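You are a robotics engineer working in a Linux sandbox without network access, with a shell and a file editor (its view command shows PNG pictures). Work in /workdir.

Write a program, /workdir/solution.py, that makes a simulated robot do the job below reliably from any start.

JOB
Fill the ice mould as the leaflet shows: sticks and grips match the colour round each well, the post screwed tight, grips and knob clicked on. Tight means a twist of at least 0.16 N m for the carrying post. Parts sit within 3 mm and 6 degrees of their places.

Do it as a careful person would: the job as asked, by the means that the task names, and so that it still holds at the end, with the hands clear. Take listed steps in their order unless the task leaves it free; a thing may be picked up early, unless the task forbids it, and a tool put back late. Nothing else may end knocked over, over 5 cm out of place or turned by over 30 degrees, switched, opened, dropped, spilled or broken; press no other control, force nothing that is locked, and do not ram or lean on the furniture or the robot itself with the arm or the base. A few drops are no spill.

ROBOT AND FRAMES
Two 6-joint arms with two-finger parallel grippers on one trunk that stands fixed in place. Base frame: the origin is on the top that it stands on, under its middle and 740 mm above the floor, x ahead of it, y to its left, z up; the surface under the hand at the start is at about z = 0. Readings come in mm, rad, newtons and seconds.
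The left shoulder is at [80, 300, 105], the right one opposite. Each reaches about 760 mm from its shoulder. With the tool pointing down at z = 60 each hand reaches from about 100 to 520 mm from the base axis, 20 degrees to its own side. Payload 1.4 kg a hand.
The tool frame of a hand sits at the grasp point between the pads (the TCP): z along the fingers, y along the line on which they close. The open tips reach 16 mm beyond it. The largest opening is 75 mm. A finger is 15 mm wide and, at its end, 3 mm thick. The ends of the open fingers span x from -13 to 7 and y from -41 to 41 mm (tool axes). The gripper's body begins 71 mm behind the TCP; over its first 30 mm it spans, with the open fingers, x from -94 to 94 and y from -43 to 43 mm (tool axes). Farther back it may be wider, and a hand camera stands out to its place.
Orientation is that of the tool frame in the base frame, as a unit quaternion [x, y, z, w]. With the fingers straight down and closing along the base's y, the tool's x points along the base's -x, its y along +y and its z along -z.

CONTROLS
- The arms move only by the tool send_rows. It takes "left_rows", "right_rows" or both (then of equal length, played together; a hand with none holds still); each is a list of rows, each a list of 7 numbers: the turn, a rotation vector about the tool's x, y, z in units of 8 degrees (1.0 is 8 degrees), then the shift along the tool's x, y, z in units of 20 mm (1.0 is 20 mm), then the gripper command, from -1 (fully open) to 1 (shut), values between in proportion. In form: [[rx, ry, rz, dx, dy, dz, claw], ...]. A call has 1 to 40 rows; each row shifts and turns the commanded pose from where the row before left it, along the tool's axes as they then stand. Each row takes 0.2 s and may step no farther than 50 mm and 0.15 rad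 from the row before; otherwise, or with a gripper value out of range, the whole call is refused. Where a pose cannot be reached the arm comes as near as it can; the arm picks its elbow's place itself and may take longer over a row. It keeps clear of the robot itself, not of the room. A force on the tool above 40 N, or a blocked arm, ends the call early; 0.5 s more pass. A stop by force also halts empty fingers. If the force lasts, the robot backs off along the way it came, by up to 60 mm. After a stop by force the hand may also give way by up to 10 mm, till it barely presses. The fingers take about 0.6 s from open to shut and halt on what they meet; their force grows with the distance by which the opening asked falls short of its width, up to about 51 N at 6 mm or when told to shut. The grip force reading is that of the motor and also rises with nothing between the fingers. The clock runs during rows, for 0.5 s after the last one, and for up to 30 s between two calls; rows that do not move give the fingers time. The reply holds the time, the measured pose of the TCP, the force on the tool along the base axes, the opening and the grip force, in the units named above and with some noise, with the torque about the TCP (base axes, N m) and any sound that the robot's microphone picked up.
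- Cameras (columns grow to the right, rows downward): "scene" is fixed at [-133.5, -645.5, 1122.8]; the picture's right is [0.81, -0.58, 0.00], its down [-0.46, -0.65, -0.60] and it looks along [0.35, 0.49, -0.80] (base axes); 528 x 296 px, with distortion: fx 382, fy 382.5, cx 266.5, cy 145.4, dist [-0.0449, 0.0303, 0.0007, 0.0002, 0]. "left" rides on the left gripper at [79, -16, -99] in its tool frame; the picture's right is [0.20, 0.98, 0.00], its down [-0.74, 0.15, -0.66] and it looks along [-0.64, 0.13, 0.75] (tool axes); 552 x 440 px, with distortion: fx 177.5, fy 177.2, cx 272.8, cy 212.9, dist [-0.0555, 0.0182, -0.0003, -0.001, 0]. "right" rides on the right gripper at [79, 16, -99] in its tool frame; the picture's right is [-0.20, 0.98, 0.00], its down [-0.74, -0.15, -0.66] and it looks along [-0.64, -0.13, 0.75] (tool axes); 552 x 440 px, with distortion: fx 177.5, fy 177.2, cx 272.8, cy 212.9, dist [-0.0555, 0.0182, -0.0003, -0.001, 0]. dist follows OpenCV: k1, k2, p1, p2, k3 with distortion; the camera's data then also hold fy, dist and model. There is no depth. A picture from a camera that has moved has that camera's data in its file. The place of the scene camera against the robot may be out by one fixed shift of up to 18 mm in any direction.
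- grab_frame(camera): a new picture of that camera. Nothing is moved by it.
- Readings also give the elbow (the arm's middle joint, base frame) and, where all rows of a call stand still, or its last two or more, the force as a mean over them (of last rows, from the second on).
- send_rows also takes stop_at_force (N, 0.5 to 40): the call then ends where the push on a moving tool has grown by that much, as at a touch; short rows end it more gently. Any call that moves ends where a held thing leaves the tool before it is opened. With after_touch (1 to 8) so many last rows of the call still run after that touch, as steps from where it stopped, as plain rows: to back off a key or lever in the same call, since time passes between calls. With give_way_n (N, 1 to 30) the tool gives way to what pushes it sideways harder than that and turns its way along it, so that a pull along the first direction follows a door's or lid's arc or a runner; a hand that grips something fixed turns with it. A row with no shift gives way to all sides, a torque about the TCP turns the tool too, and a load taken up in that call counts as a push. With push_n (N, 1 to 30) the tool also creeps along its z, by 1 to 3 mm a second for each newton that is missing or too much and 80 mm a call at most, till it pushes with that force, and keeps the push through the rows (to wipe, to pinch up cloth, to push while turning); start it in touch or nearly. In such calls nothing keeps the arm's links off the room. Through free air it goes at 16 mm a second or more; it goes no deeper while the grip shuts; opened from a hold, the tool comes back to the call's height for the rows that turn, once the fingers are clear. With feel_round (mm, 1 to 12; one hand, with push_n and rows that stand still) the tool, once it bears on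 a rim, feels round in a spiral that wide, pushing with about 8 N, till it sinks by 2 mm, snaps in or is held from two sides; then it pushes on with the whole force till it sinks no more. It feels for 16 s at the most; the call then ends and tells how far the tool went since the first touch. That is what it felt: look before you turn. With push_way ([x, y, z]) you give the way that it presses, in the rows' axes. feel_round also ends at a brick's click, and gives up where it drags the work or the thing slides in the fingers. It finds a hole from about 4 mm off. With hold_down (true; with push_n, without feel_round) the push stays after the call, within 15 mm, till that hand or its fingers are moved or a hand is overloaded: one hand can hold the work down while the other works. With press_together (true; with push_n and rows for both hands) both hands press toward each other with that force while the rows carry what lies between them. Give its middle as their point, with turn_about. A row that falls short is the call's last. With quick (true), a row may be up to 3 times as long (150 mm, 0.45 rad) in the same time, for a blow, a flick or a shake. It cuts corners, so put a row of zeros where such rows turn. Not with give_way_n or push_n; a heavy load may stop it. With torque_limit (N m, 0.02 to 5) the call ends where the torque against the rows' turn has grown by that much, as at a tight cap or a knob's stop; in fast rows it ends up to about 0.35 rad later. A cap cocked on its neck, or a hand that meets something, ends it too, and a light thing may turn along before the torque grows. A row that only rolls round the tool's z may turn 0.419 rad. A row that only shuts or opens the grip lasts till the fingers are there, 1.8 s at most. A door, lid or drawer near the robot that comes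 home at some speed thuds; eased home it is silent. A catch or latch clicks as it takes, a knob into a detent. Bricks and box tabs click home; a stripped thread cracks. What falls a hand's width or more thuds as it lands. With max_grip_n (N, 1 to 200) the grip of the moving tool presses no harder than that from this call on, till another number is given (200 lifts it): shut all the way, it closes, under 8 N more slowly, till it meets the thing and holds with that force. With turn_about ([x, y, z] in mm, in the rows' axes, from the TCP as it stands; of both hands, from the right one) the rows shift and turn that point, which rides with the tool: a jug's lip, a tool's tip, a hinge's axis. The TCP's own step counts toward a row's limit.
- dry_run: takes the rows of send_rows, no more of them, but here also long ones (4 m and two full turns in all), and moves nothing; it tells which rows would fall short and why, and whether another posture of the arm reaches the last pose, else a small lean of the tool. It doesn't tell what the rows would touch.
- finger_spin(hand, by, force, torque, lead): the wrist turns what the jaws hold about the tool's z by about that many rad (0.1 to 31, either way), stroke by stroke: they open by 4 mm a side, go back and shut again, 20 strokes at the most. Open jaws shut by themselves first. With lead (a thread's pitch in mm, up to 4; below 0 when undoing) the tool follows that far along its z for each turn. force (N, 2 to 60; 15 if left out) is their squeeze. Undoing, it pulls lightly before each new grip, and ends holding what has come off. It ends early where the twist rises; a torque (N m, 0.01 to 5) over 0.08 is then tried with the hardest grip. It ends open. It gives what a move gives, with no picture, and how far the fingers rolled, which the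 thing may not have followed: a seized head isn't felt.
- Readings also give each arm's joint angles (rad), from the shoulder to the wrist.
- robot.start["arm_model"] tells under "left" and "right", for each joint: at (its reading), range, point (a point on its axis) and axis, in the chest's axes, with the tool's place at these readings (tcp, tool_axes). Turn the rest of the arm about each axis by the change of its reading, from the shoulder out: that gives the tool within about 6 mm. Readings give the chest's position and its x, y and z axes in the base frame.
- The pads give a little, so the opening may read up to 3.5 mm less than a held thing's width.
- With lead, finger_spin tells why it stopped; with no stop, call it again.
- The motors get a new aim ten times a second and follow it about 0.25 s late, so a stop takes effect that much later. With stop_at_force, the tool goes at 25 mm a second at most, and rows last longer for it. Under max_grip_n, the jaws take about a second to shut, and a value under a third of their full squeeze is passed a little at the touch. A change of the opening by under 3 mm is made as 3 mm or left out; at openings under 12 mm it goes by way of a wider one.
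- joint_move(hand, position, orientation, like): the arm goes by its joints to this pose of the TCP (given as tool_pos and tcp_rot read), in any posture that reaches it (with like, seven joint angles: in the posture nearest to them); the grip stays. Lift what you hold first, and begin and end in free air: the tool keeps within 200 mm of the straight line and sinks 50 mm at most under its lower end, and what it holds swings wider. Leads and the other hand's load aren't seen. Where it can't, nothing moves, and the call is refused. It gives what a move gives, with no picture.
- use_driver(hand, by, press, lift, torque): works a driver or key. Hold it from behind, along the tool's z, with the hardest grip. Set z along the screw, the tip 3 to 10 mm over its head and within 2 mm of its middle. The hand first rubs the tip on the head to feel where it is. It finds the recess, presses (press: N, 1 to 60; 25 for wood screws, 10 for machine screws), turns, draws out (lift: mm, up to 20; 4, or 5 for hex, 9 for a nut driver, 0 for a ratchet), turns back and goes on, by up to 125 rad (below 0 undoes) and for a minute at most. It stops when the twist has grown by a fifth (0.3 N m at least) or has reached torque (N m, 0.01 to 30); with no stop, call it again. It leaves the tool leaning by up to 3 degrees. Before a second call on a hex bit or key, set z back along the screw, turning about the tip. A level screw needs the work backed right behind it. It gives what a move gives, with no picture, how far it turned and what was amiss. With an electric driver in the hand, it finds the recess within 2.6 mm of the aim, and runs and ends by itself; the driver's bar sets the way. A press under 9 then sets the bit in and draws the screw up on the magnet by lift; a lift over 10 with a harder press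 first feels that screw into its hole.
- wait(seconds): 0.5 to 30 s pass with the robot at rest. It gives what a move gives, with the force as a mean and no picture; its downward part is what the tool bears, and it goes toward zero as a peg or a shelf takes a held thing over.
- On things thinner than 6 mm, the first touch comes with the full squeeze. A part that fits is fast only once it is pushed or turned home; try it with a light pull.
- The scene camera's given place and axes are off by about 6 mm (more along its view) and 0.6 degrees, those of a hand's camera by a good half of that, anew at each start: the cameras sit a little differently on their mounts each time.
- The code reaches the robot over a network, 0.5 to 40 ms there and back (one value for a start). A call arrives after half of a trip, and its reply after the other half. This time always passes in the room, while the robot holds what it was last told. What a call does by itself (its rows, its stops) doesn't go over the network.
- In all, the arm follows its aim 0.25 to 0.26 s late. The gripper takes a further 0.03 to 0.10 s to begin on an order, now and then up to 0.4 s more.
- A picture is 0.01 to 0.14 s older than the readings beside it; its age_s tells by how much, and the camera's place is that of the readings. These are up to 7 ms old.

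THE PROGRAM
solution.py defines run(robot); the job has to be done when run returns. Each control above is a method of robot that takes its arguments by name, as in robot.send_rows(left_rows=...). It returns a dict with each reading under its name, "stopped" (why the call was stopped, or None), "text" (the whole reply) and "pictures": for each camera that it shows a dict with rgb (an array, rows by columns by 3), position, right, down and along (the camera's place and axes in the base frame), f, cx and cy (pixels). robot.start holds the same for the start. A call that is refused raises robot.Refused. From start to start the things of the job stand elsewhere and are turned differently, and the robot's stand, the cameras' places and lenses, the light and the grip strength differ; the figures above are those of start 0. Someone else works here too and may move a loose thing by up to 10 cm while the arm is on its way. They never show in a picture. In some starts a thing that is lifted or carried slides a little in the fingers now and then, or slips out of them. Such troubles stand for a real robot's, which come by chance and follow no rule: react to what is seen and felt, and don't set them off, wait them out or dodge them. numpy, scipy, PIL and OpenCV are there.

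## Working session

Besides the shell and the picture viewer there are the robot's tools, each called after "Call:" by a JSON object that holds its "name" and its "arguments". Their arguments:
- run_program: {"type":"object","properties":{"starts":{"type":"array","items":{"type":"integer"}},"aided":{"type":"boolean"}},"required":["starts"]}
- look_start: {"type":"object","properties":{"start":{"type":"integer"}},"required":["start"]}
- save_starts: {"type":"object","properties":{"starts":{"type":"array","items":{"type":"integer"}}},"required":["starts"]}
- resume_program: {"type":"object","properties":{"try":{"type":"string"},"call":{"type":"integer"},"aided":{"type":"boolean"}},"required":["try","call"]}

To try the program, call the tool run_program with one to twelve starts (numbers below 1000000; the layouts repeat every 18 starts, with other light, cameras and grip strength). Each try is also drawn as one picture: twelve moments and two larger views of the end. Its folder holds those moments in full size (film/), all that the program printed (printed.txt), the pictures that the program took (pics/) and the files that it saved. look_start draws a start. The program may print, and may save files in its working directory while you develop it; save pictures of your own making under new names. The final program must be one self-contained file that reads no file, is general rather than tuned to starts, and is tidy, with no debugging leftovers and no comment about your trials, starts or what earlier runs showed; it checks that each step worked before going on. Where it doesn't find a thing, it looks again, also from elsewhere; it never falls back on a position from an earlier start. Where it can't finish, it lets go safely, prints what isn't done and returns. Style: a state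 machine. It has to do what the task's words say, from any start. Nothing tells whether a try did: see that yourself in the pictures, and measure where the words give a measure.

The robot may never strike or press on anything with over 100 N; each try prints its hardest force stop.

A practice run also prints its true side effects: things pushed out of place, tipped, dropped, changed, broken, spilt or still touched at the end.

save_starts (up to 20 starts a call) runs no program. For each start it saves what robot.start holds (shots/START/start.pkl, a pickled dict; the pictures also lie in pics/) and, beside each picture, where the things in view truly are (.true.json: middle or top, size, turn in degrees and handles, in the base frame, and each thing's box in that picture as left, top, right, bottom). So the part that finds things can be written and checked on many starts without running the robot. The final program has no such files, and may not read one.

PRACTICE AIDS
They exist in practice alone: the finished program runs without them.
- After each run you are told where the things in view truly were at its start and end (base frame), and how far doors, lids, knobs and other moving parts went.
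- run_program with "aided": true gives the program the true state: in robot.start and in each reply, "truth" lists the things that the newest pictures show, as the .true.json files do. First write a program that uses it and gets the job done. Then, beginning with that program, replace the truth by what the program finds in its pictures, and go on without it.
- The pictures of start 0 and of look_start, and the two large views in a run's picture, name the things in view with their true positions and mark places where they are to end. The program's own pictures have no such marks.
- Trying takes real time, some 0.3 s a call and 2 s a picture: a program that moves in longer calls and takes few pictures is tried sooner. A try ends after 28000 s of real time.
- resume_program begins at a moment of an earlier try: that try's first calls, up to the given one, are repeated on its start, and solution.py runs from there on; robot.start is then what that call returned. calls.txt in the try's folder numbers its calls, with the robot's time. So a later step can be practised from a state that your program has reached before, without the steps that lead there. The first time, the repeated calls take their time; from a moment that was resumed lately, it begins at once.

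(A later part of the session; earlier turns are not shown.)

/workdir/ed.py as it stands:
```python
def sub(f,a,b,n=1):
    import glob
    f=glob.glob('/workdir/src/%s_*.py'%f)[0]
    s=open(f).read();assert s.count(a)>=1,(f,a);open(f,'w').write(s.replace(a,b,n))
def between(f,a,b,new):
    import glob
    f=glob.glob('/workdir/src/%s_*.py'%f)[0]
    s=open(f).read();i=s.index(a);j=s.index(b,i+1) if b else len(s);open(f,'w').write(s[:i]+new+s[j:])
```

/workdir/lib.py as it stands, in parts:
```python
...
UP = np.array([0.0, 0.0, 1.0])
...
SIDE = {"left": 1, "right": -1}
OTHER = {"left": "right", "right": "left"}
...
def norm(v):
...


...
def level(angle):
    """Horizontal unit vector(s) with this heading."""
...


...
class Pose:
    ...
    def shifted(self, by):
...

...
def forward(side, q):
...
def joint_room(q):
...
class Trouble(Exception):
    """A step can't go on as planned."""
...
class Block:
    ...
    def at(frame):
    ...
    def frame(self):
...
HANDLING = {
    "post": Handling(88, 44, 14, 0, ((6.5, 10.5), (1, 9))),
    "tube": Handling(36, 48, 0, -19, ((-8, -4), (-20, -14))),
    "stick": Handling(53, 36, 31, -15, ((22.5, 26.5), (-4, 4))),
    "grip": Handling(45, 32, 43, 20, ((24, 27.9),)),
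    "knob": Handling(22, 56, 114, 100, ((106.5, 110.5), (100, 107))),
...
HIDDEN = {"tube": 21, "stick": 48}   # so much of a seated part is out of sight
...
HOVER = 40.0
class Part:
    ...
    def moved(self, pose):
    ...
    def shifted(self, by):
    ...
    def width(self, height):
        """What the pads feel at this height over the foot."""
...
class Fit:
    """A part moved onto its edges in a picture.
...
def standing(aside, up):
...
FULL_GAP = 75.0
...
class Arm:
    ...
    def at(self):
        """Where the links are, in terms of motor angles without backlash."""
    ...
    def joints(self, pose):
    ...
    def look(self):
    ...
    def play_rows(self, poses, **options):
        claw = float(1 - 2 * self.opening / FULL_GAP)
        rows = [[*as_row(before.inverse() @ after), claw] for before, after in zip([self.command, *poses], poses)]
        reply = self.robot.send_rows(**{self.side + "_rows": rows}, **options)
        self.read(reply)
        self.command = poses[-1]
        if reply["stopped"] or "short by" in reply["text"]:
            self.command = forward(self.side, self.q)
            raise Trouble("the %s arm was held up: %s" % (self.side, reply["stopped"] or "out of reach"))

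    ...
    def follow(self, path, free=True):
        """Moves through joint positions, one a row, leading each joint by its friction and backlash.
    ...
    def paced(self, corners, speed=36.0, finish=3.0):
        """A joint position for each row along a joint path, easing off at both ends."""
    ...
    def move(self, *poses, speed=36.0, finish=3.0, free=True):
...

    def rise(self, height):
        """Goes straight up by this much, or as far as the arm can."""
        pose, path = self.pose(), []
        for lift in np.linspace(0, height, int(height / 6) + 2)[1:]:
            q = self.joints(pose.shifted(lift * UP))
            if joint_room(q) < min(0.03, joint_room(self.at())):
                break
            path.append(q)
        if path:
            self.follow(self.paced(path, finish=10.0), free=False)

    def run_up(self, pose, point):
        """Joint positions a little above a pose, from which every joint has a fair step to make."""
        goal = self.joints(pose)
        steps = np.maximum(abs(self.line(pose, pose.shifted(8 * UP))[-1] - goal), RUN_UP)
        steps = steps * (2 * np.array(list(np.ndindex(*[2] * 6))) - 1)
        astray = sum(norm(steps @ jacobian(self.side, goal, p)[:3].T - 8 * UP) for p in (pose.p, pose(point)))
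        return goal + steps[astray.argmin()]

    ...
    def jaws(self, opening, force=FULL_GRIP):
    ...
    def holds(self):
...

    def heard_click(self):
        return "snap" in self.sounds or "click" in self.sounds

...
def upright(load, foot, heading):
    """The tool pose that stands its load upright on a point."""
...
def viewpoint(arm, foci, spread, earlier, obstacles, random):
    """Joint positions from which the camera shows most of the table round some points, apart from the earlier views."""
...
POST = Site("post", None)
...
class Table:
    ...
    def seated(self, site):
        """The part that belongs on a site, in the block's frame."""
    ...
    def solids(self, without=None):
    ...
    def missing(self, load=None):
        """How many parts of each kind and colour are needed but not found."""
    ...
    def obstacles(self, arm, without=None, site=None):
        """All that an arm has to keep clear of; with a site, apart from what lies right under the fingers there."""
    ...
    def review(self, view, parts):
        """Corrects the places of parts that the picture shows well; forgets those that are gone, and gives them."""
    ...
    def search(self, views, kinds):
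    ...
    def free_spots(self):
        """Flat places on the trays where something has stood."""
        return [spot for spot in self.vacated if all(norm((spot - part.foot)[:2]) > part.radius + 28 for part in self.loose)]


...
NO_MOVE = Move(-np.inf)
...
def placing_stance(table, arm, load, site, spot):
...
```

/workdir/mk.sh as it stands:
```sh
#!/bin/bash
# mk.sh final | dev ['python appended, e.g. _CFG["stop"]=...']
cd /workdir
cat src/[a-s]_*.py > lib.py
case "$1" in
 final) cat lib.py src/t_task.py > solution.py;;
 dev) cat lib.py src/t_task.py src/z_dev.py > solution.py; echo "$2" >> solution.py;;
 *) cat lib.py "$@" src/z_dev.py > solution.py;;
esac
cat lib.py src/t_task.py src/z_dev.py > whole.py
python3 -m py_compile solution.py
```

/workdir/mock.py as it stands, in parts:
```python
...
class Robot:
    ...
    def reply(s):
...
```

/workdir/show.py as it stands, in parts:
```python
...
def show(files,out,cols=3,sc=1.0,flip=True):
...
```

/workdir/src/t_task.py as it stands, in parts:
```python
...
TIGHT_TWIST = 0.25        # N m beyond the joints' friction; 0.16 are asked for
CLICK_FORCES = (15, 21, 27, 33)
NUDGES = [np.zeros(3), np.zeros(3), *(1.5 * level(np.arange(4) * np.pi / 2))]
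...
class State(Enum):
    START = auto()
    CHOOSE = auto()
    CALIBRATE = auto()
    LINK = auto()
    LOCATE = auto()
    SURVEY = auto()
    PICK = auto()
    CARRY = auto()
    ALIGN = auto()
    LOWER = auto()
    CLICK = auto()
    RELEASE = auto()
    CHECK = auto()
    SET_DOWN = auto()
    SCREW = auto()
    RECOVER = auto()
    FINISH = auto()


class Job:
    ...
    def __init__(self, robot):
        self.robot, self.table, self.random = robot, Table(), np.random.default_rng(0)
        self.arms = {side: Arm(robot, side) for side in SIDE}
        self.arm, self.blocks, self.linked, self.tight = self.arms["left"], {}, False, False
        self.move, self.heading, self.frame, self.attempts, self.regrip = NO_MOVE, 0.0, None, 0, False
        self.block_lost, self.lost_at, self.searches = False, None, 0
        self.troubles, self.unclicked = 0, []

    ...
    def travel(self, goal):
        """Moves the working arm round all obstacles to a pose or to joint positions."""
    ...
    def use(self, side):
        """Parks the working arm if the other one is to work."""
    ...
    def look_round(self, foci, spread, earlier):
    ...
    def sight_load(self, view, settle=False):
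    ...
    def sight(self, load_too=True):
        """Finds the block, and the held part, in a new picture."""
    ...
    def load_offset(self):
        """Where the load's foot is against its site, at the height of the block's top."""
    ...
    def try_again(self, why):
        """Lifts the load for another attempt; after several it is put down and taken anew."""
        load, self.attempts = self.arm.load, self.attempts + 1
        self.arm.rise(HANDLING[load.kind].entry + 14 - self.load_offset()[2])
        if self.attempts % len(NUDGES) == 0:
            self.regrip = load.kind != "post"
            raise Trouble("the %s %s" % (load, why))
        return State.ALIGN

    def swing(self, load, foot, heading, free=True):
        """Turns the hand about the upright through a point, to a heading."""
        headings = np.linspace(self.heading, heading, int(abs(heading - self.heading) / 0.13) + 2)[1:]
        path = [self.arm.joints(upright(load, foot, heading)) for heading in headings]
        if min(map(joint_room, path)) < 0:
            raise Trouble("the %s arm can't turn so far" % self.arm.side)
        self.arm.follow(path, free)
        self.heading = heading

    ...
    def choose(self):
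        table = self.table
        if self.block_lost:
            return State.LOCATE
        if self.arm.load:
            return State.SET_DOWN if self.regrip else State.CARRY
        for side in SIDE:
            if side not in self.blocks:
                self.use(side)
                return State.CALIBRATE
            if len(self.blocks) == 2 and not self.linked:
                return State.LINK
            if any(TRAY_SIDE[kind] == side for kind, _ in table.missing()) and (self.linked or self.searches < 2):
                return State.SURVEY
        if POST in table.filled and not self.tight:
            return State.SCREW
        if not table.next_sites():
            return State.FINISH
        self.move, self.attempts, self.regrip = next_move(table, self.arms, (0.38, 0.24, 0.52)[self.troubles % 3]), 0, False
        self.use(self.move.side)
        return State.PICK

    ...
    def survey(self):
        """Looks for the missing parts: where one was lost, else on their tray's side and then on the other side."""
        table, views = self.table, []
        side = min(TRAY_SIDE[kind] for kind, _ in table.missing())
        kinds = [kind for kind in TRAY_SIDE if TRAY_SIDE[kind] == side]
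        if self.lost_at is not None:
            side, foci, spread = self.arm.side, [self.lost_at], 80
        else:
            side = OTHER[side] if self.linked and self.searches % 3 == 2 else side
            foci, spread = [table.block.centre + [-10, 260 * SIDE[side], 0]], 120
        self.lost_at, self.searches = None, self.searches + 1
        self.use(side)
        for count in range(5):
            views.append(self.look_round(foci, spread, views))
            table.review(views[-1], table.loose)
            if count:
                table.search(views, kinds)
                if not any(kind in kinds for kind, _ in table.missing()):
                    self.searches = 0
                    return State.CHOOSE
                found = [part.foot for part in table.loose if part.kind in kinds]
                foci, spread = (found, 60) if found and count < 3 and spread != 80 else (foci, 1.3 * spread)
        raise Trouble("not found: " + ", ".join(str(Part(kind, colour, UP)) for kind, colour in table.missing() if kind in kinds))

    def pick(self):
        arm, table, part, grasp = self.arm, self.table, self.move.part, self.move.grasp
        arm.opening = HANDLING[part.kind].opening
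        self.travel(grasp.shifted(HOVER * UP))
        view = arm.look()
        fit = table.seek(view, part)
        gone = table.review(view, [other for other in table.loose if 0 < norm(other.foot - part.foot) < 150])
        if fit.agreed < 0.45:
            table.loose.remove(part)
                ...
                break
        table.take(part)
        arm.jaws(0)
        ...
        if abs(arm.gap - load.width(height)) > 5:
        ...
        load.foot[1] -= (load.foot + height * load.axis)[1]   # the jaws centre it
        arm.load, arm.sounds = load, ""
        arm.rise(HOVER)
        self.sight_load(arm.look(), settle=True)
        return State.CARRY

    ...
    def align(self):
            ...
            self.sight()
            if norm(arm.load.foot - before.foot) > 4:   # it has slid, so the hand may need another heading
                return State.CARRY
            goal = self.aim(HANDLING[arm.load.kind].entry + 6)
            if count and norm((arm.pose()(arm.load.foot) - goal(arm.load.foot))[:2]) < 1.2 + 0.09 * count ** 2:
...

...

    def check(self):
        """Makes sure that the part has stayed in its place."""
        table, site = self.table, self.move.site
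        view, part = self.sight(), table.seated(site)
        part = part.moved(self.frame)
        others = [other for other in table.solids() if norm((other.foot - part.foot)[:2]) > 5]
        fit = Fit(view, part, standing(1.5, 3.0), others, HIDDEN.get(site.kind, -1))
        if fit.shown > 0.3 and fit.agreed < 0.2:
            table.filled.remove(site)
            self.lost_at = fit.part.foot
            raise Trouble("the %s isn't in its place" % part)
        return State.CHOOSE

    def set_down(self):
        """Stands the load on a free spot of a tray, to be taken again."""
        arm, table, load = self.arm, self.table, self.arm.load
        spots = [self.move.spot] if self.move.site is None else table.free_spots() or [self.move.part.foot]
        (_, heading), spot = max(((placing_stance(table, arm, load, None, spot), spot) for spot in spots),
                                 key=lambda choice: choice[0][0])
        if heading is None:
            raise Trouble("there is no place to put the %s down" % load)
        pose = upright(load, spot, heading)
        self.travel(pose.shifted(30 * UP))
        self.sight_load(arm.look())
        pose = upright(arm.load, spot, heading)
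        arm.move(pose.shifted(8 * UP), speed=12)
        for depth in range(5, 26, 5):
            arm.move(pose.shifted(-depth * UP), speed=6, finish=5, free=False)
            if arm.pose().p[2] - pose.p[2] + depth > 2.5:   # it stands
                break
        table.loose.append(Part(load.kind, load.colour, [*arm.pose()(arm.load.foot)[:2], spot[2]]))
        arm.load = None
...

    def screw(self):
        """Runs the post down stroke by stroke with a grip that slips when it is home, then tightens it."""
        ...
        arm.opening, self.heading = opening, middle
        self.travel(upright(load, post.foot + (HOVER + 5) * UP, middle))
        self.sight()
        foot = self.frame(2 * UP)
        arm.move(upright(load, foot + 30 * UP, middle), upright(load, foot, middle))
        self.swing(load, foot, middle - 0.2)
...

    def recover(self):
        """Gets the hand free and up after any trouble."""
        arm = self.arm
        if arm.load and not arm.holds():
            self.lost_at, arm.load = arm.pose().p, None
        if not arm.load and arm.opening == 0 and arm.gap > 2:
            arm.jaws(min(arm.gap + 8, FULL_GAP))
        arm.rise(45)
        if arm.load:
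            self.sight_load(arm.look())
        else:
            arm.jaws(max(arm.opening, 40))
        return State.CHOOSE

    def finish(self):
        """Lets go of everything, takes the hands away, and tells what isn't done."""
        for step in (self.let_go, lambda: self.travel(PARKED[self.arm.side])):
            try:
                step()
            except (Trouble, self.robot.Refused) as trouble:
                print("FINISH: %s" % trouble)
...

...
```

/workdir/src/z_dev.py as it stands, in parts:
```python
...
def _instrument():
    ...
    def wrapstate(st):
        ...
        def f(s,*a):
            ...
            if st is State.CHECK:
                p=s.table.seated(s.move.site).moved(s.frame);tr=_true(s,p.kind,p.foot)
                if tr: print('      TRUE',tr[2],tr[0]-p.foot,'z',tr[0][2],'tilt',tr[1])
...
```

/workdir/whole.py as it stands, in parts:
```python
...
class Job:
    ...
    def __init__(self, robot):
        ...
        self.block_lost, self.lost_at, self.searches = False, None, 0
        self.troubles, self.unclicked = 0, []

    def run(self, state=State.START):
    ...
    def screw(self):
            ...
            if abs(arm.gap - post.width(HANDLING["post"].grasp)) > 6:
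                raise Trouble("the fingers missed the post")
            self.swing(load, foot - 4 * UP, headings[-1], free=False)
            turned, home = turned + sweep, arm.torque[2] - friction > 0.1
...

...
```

```bash
cd /workdir && cp -r src src_022 && cat > ed1.py <<'E'
from ed import *
sub('e','''        if reply["stopped"] or "short by" in reply["text"]:
            self.command = forward(self.side, self.q)
''','''        if "short by 0.0 mm" in reply["text"] and not reply["stopped"]:   # the robot has only given up some of the turn
            self.command = Pose(self.command.p, forward(self.side, self.q).R)
        elif reply["stopped"] or "short by" in reply["text"]:
            self.command = forward(self.side, self.q)
''')
between('e','    def rise(','    def run_up(','''    def rise(self, height):
        """Goes straight up by this much, or as far as the arm can; with a load that is fast, it comes back and tells so."""
        pose, path = self.pose(), []
        for lift in np.linspace(0, height, int(height / 6) + 2)[1:]:
            q = self.joints(pose.shifted(lift * UP))
            if joint_room(q) < min(0.03, joint_room(self.at())):
                break
            path.append(q)
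        if path:
            self.follow(self.paced(path, finish=10.0), free=False)
            if self.load and self.pose(path[-1]).p[2] - self.pose().p[2] > 11:
                self.move(pose, free=False)
                return False
        return True

''')
sub('e','''    def heard_click(''','''    def holds_well(self):
        return abs(self.load.width(HANDLING[self.load.kind].grasp) - self.gap) < 5

    def heard_click(''')
sub('g','''        """Flat places on the trays where something has stood."""
''','''        """Flat places: on the trays where something has stood, or on the block while that is bare."""
        if not self.filled:
            return list(self.block.frame()(25 * level(np.pi / 6 + np.arange(6) * np.pi / 3)))
''')
sub('t','CLICK_FORCES = (15, 21, 27, 33)','CLICK_FORCES = (20, 26, 32)')
sub('t','''    SET_DOWN = auto()
''','''    SET_DOWN = auto()
    STAND = auto()
''')
sub('t','''        self.move, self.heading, self.frame, self.attempts, self.regrip = NO_MOVE, 0.0, None, 0, False
''','''        self.move, self.heading, self.frame, self.spot, self.attempts, self.regrip = NO_MOVE, 0.0, None, None, 0, False
''')
sub('t','''        self.arm.rise(HANDLING[load.kind].entry + 14 - self.load_offset()[2])
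        if self.attempts % len(NUDGES) == 0:
            self.regrip = load.kind != "post"
''','''        if not self.arm.rise(HANDLING[load.kind].entry + 14 - self.load_offset()[2]):
            return State.RELEASE
        if self.attempts % len(NUDGES) == 0:
            self.regrip = True
''')
sub('t','''    def swing(self''','''    def confirm(self, site):
        """Makes sure by eye that a site's part is in its place, from elsewhere if it is hidden."""
        table, views = self.table, []
        for _ in range(3):
            views.append(self.sight())
            part = table.seated(site).moved(self.frame)
            others = [other for other in table.solids() if norm((other.foot - part.foot)[:2]) > 5]
            fit = Fit(views[-1], part, standing(1.5, 3.0), others, HIDDEN.get(site.kind, -1))
            if fit.shown > 0.3 and fit.agreed > (0.25 if site.kind in HIDDEN else 0.45):
                return
            self.travel(viewpoint(self.arm, [part.foot], 50, views, table.obstacles(self.arm), self.random))
        if fit.shown > 0.3:
            table.filled.remove(site)
            self.lost_at = part.foot
            raise Trouble("the %s isn't in its place" % part)

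    def swing(self''')
sub('t','''            return State.SET_DOWN if self.regrip else State.CARRY
''','''            return State.CARRY if self.arm.holds_well() and not self.regrip else State.SET_DOWN
''')
between('t','        if self.lost_at is not None:\n            side, foci','    def pick(','''        lost = self.lost_at is not None
        if lost:
            side, foci, spread = self.arm.side, [self.lost_at], 80
        else:
            side = OTHER[side] if self.linked and self.searches % 3 == 2 else side
            foci, spread = [table.block.centre + [-10, 260 * SIDE[side], 0]], 120
        self.lost_at, self.searches = None, self.searches + 1
        self.use(side)
        for count in range(5):
            views.append(self.look_round(foci, spread, views))
            table.review(views[-1], table.loose)
            if count:
                table.search(views, kinds)
                if not any(kind in kinds for kind, _ in table.missing()):
                    self.searches = 0
                    return State.CHOOSE
                found = [part.foot for part in table.loose if part.kind in kinds]
                foci, spread = (found, 60) if found and count < 3 and not lost else (foci, 1.3 * spread)
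        raise Trouble("not found: " + ", ".join(str(Part(kind, colour, UP)) for kind, colour in table.missing() if kind in kinds))

''')
sub('t','''        arm.load, arm.sounds = load, ""
        arm.rise(HOVER)
''','''        arm.load, arm.sounds, self.spot = load, "", part.foot
        if not (arm.rise(HOVER) and arm.holds_well()):
            raise Trouble("the %s doesn't come up with the hand" % part)
''')
sub('t','''            if norm(arm.load.foot - before.foot) > 4:   # it has slid, so the hand may need another heading
                return State.CARRY
''','''            if norm(arm.load.foot - before.foot) > 4:
                raise Trouble("the %s has slid in the fingers" % arm.load)
''')
between('t','    def check(','    def screw(','''    def check(self):
        self.confirm(self.move.site)
        return State.CHOOSE

    def set_down(self):
        """Brings the load over a free spot, to be taken again from there."""
        arm, table, load = self.arm, self.table, self.arm.load
        spots = [self.move.spot] if self.move.site is None else table.free_spots() or [self.spot]
        (_, heading), self.spot = max(((placing_stance(table, arm, load, None, spot), spot) for spot in spots),
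                                      key=lambda choice: choice[0][0])
        if heading is None:
            raise Trouble("there is no place to put the %s down" % load)
        self.travel(upright(load, self.spot + 30 * UP, heading))
        self.sight_load(arm.look())
        arm.move(upright(arm.load, self.spot + 10 * UP, heading), speed=12)
        return State.STAND

    def stand(self):
        """Lowers the load till it is felt to stand, and lets go of it."""
        arm, load, start = self.arm, self.arm.load, self.arm.pose()
        for depth in np.arange(5, (start(load.foot) - self.spot)[2] + 20, 5):
            arm.move(start.shifted(-depth * UP), speed=6, finish=5, free=False)
            if arm.pose().p[2] - start.p[2] + depth > 3.5:
                break
        self.table.loose.append(Part(load.kind, load.colour, [*arm.pose()(load.foot)[:2], self.spot[2]]))
        arm.load = None
        arm.jaws(HANDLING[load.kind].opening)
        arm.rise(HOVER + 5)
        return State.CHOOSE

''')
sub('t','''        self.travel(upright(load, post.foot + (HOVER + 5) * UP, middle))
        self.sight()
        foot = self.frame(2 * UP)
''','''        self.travel(upright(load, post.foot + (HOVER + 5) * UP, middle))
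        self.sight()
        foot = self.frame(2 * UP)
''')
between('t','    def recover(','    def finish(','''    def recover(self):
        """Gets the hand free and up after any trouble."""
        arm = self.arm
        if arm.load and not arm.holds():
            self.lost_at, arm.load = arm.pose().p, None
        if not arm.load:
            if arm.opening == 0 and arm.gap > 2:
                arm.jaws(min(arm.gap + 8, FULL_GAP))
            arm.rise(45)
            arm.jaws(max(arm.opening, 40))
            return State.CHOOSE
        over_spot = norm((arm.pose()(arm.load.foot) - self.spot)[:2]) < 8
        if over_spot and not arm.holds_well():   # it has slipped on the way up, and is put straight back
            return State.STAND
        if not (arm.rise(20) and arm.rise(25)):
            return State.STAND if over_spot or self.move.site is None else State.RELEASE
        self.sight_load(arm.look())
        return State.CHOOSE

''')
E
python3 ed1.py && sed -n '/def finish/,$p' src/t_task.py
```

```text
    def finish(self):
        """Lets go of everything, takes the hands away, and tells what isn't done."""
        for step in (self.let_go, lambda: self.travel(PARKED[self.arm.side])):
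            try:
                step()
            except (Trouble, self.robot.Refused) as trouble:
                print("FINISH: %s" % trouble)
        undone = ["the %s isn't on" % self.table.seated(site) for site in SITES if site not in self.table.filled]
        undone += ["the %s wasn't heard to click" % self.table.seated(site) for site in self.unclicked]
        undone += [] if self.tight else ["the post isn't tight"]
        print("Not done: " + "; ".join(undone) if undone else "The mould is filled.")

    def let_go(self):
        self.recover()
        if self.arm.load:
            self.set_down()


def run(robot):
    Job(robot).run()
```

```bash
cd /workdir && cat > ed1.py <<'E'
from ed import *
between('t','    def confirm(','    def swing(','')
between('t','    def check(','    def set_down(','''    def check(self):
        """Makes sure by eye that the last part is in its place, from elsewhere if it doesn't show."""
        table, site, views = self.table, self.unchecked, []
        while True:
            views.append(self.sight())
            part = table.seated(site).moved(self.frame)
            others = [other for other in table.solids() if norm((other.foot - part.foot)[:2]) > 5]
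            fit = Fit(views[-1], part, standing(1.5, 3.0), others, HIDDEN.get(site.kind, -1))
            absent = fit.shown > 0.3 and fit.agreed < (0.25 if site.kind in HIDDEN else 0.45)
            if fit.shown > 0.3 and not absent or len(views) == 3:
                break
            self.travel(viewpoint(self.arm, [part.foot], 50, views, table.obstacles(self.arm), self.random))
        self.unchecked = None
        if absent:
            table.filled.remove(site)
            self.lost_at = part.foot
            raise Trouble("the %s isn't in its place" % part)
        return State.CHOOSE

''')
sub('t','''        arm.load = None
        self.table.filled.append(self.move.site)
''','''        arm.load, self.unchecked = None, self.move.site
        self.table.filled.append(self.move.site)
''')
sub('t','''        self.troubles, self.unclicked = 0, []
''','''        self.troubles, self.unchecked, self.unclicked = 0, None, []
''')
sub('t','''        if self.arm.load:
            return State.CARRY if''','''        if self.unchecked:
            return State.CHECK
        if self.arm.load:
            return State.CARRY if''')
sub('t','''                raise Trouble("the fingers missed the post")
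''','''                self.unchecked = POST
                raise Trouble("the fingers missed the post")
''')
sub('t','''        self.recover()
        if self.arm.load:
            self.set_down()
''','''        if self.recover() is State.CHOOSE and self.arm.load:
            self.set_down()
        if self.arm.load:
            self.stand()
''')
E
python3 ed1.py && sed -i 's/p=s.table.seated(s.move.site).moved(s.frame);tr=_true/p=s.table.seated(s.move.site or POST).moved(s.frame);tr=_true/' src/z_dev.py && ./mk.sh dev '_CFG["stop"]=lambda j,s:j.robot.t>1400 or j.troubles>8' && cat mock.py | head -70
```

```text
"""kinematic mock: true layout, no vision"""
import sys,json,glob,pickle,time,numpy as np
src=open('/workdir/lib.py').read()+open('/workdir/src/t_task.py').read()
S={'__name__':'sol'};exec(compile(src,'solution.py','exec'),S);globals().update({k:v for k,v in S.items() if not k.startswith('__')})
np.set_printoptions(precision=2,suppress=True,linewidth=200)
def layout(s,shift=(0,0)):
    T={}
    for f in glob.glob(f'/workdir/shots/{s}/pics/*.true.json'):
        for t in json.load(open(f))['things']: T[(t['name'],tuple(t['centre']))]=t
    T=list(T.values());b=[t for t in T if 'block' in t['name']][0];B=Block(b['centre'][0]+shift[0],b['centre'][1]+shift[1],np.radians(b['yaw']+120))
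    P=[]
    for t in T:
        n=t['name'].split()
        if n[1] in('stick','post','knob'): P.append(Part(n[1],{'cucumber':'green','carrot':'orange','beetroot':'purple'}.get(n[0]),[*t['centre'][:2],4]))
    st=[t for t in T if 'stick' in t['name']][0];R=rot_z(np.radians(st['yaw']+90))
    P+=[Part('tube',None,p.foot+R@[-135,0,0]) for p in P if p.kind=='stick']
    po=[t for t in T if 'post' in t['name']][0];R=rot_z(np.radians(po['yaw']+90));kn=[p for p in P if p.kind=='knob'][0];d=unit(np.array([*po['centre'][:2],4])-kn.foot);e=np.cross(d,UP)
    g=[t for t in T if t['name']=='green grip'][0];g=np.array([*g['centre'][:2],4.])
    for (i,j),c in zip([(0,0),(0,1),(0,-1),(-1,0),(-1,1),(-1,-1)],['green','orange','purple','green','purple','orange']): P.append(Part('grip',c,g+60*i*e+75*j*d))
    return B,P
def body_room(h,p):
    o=[]
    for c,r in (((91,-19*SIDE[h],-82),72),((-1,41,-10),73),((-1,-41,-10),73),((0,59,-55),70),((0,-59,-55),70)):
        for y in (300,-300):
            Q=p(np.array(c,float))-[65,y,0];o.append(np.hypot(norm(Q[:2]),max(Q[2]-99,0))-r)
    return min(o)
class Robot:
    class Refused(Exception): pass
    def __init__(s,n):
        s.start=pickle.load(open(f'/workdir/shots/{n}/start.pkl','rb'));s.t=0;s.calls=0;s.pics=0
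        s.q={h:np.delete(np.array(s.start[h+'_joint angles']),2) for h in SIDE};s.cmd={};s.gap={h:75. for h in SIDE};s.tz=0;s.width=0;s.trace=[]
    def reply(s):
        r=dict(stopped=None,text='')
        for h in SIDE: r.update({h+'_joint angles':np.insert(s.q[h],2,0),h+'_tool_pos':forward(h,s.q[h]).p,h+'_finger_gap':s.gap[h],h+'_contact_force':[0,0,0],h+'_torque':[0,0,s.tz]})
        return r
    def send_rows(s,left_rows=None,right_rows=None,**kw):
        h='left' if left_rows else 'right';rows=left_rows or right_rows;assert len(rows)<=40
        for r in rows:
            assert norm(np.array(r[3:6]))*20<=50 and np.radians(8)*norm(np.array(r[:3]))<=.15,r
            s.cmd[h]=s.cmd[h]@Pose(np.array(r[3:6])*20,rot(np.radians(8)*np.array(r[:3])));c=inverse(h,s.cmd[h])
            if body_room(h,s.cmd[h])<0: print('   BODY',h,s.cmd[h].p,round(body_room(h,s.cmd[h])))
            s.q[h]=np.clip(s.q[h],c-lag(h,c,1),c-lag(h,c,-1));s.gap[h]=(1-r[6])*37.5 or s.width
        s.t+=.2*len(rows)+.5+(.5 if kw else 0);s.calls+=1
        return s.reply()
    def dry_run(s,**kw):
        h='left' if 'left_rows' in kw else 'right';p=s.cmd[h];s.dry=getattr(s,'dry',0)+1
        bad=[]
        for k,r in enumerate(kw[h+'_rows']):
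            p=p@Pose(np.array(r[3:6])*20,rot(np.radians(8)*np.array(r[:3])))
            if body_room(h,p)<0: bad.append(str(k+1))
        return dict(text='would fall short: row '+', '.join(bad) if bad else '')
    def joint_move(s,hand,position,orientation,like): s.t+=.7;s.cmd[hand]=Pose(position,Rotation.from_quat(orientation).as_matrix());return s.reply()
    def grab_frame(s,camera): s.pics+=1;return dict(pictures=s.start['pictures'])
def play(n,shift=(0,0),verbose=False):
    B,P=layout(n,shift);R=Robot(n);job=Job(R);log=[];cpu={}
    for h,a in job.arms.items(): R.cmd[h]=a.command
    vis=[];MARG=Counter()
    def rt(arm,goal,ob,rnd):
        t=time.process_time();r=_route(arm,goal,ob,rnd);t=time.process_time()-t
        if t>.7: MARG['%s%s'%(state.name,job.move.site and job.move.site.kind)]+=round(t,1)
        return r
    S['route']=rt
    def rings(view,block,solids=(),*a):
        o=np.tile(level(np.arange(60)*np.pi/30),(6,1));pts=np.repeat(block.well(np.arange(6)),60,0)+RING_RADIUS*o
        if job.move.site and job.arm.load: vis.append((int(view.shows(pts,view.pixels(pts),solids,2.).sum()),job.move.site))
        return B.frame()
    S['fit_rings']=rings;S['find_block']=lambda *a:B.frame();S['fit_fingers']=lambda *a:None
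    S['ring_colours']=lambda *a:np.tile(np.eye(3),(2,1));S["fit_load"]=lambda v,t,l,*a:l
    class F:
        def __init__(s,v,p,*a,**k): s.part,s.shown,s.agreed=Part(p.kind,p.colour,p.foot,p.axis),1,1
```

```bash
cd /workdir && OMP_NUM_THREADS=1 timeout 500 python3 mock.py 0 8 2>&1 | tail -8 | cut -c1-200
```

```text
The mould is filled.
0 (0, 0) sim 655 cpu 6 calls 270 pics 163 dry 21 margins {} minvis [(97, 'grip', 0), (99, 'stick', 5)] 
    poRNone:18/21 tuL5:14/13 tuL4:16/13 tuL0:16/13 tuL3:16/25 tuL1:17/25 tuL2:18/25 stL5:18/21 stL4:18/21 stL0:18/21 stL3:18/21 stL1:18/21 stL2:18/21 grR0:17/21 grR1:17/21 grR5:17/21 grR2:17/21 grR4:1
The mould is filled.
8 (0, 0) sim 675 cpu 6 calls 268 pics 163 dry 11 margins {} minvis [(95, 'grip', 0), (96, 'stick', 5)] 
    poRNone:18/21 tuR5:17/13 tuR4:17/25 tuL0:11/37 tuL3:16/33 tuL1:17/25 tuL2:18/25 stR5:18/21 stL4:11/45 stL0:17/33 stL3:17/29 stL1:18/21 stL2:18/21 grR0:17/21 grR5:17/21 grR1:17/21 grR4:17/21 grR2:1
```

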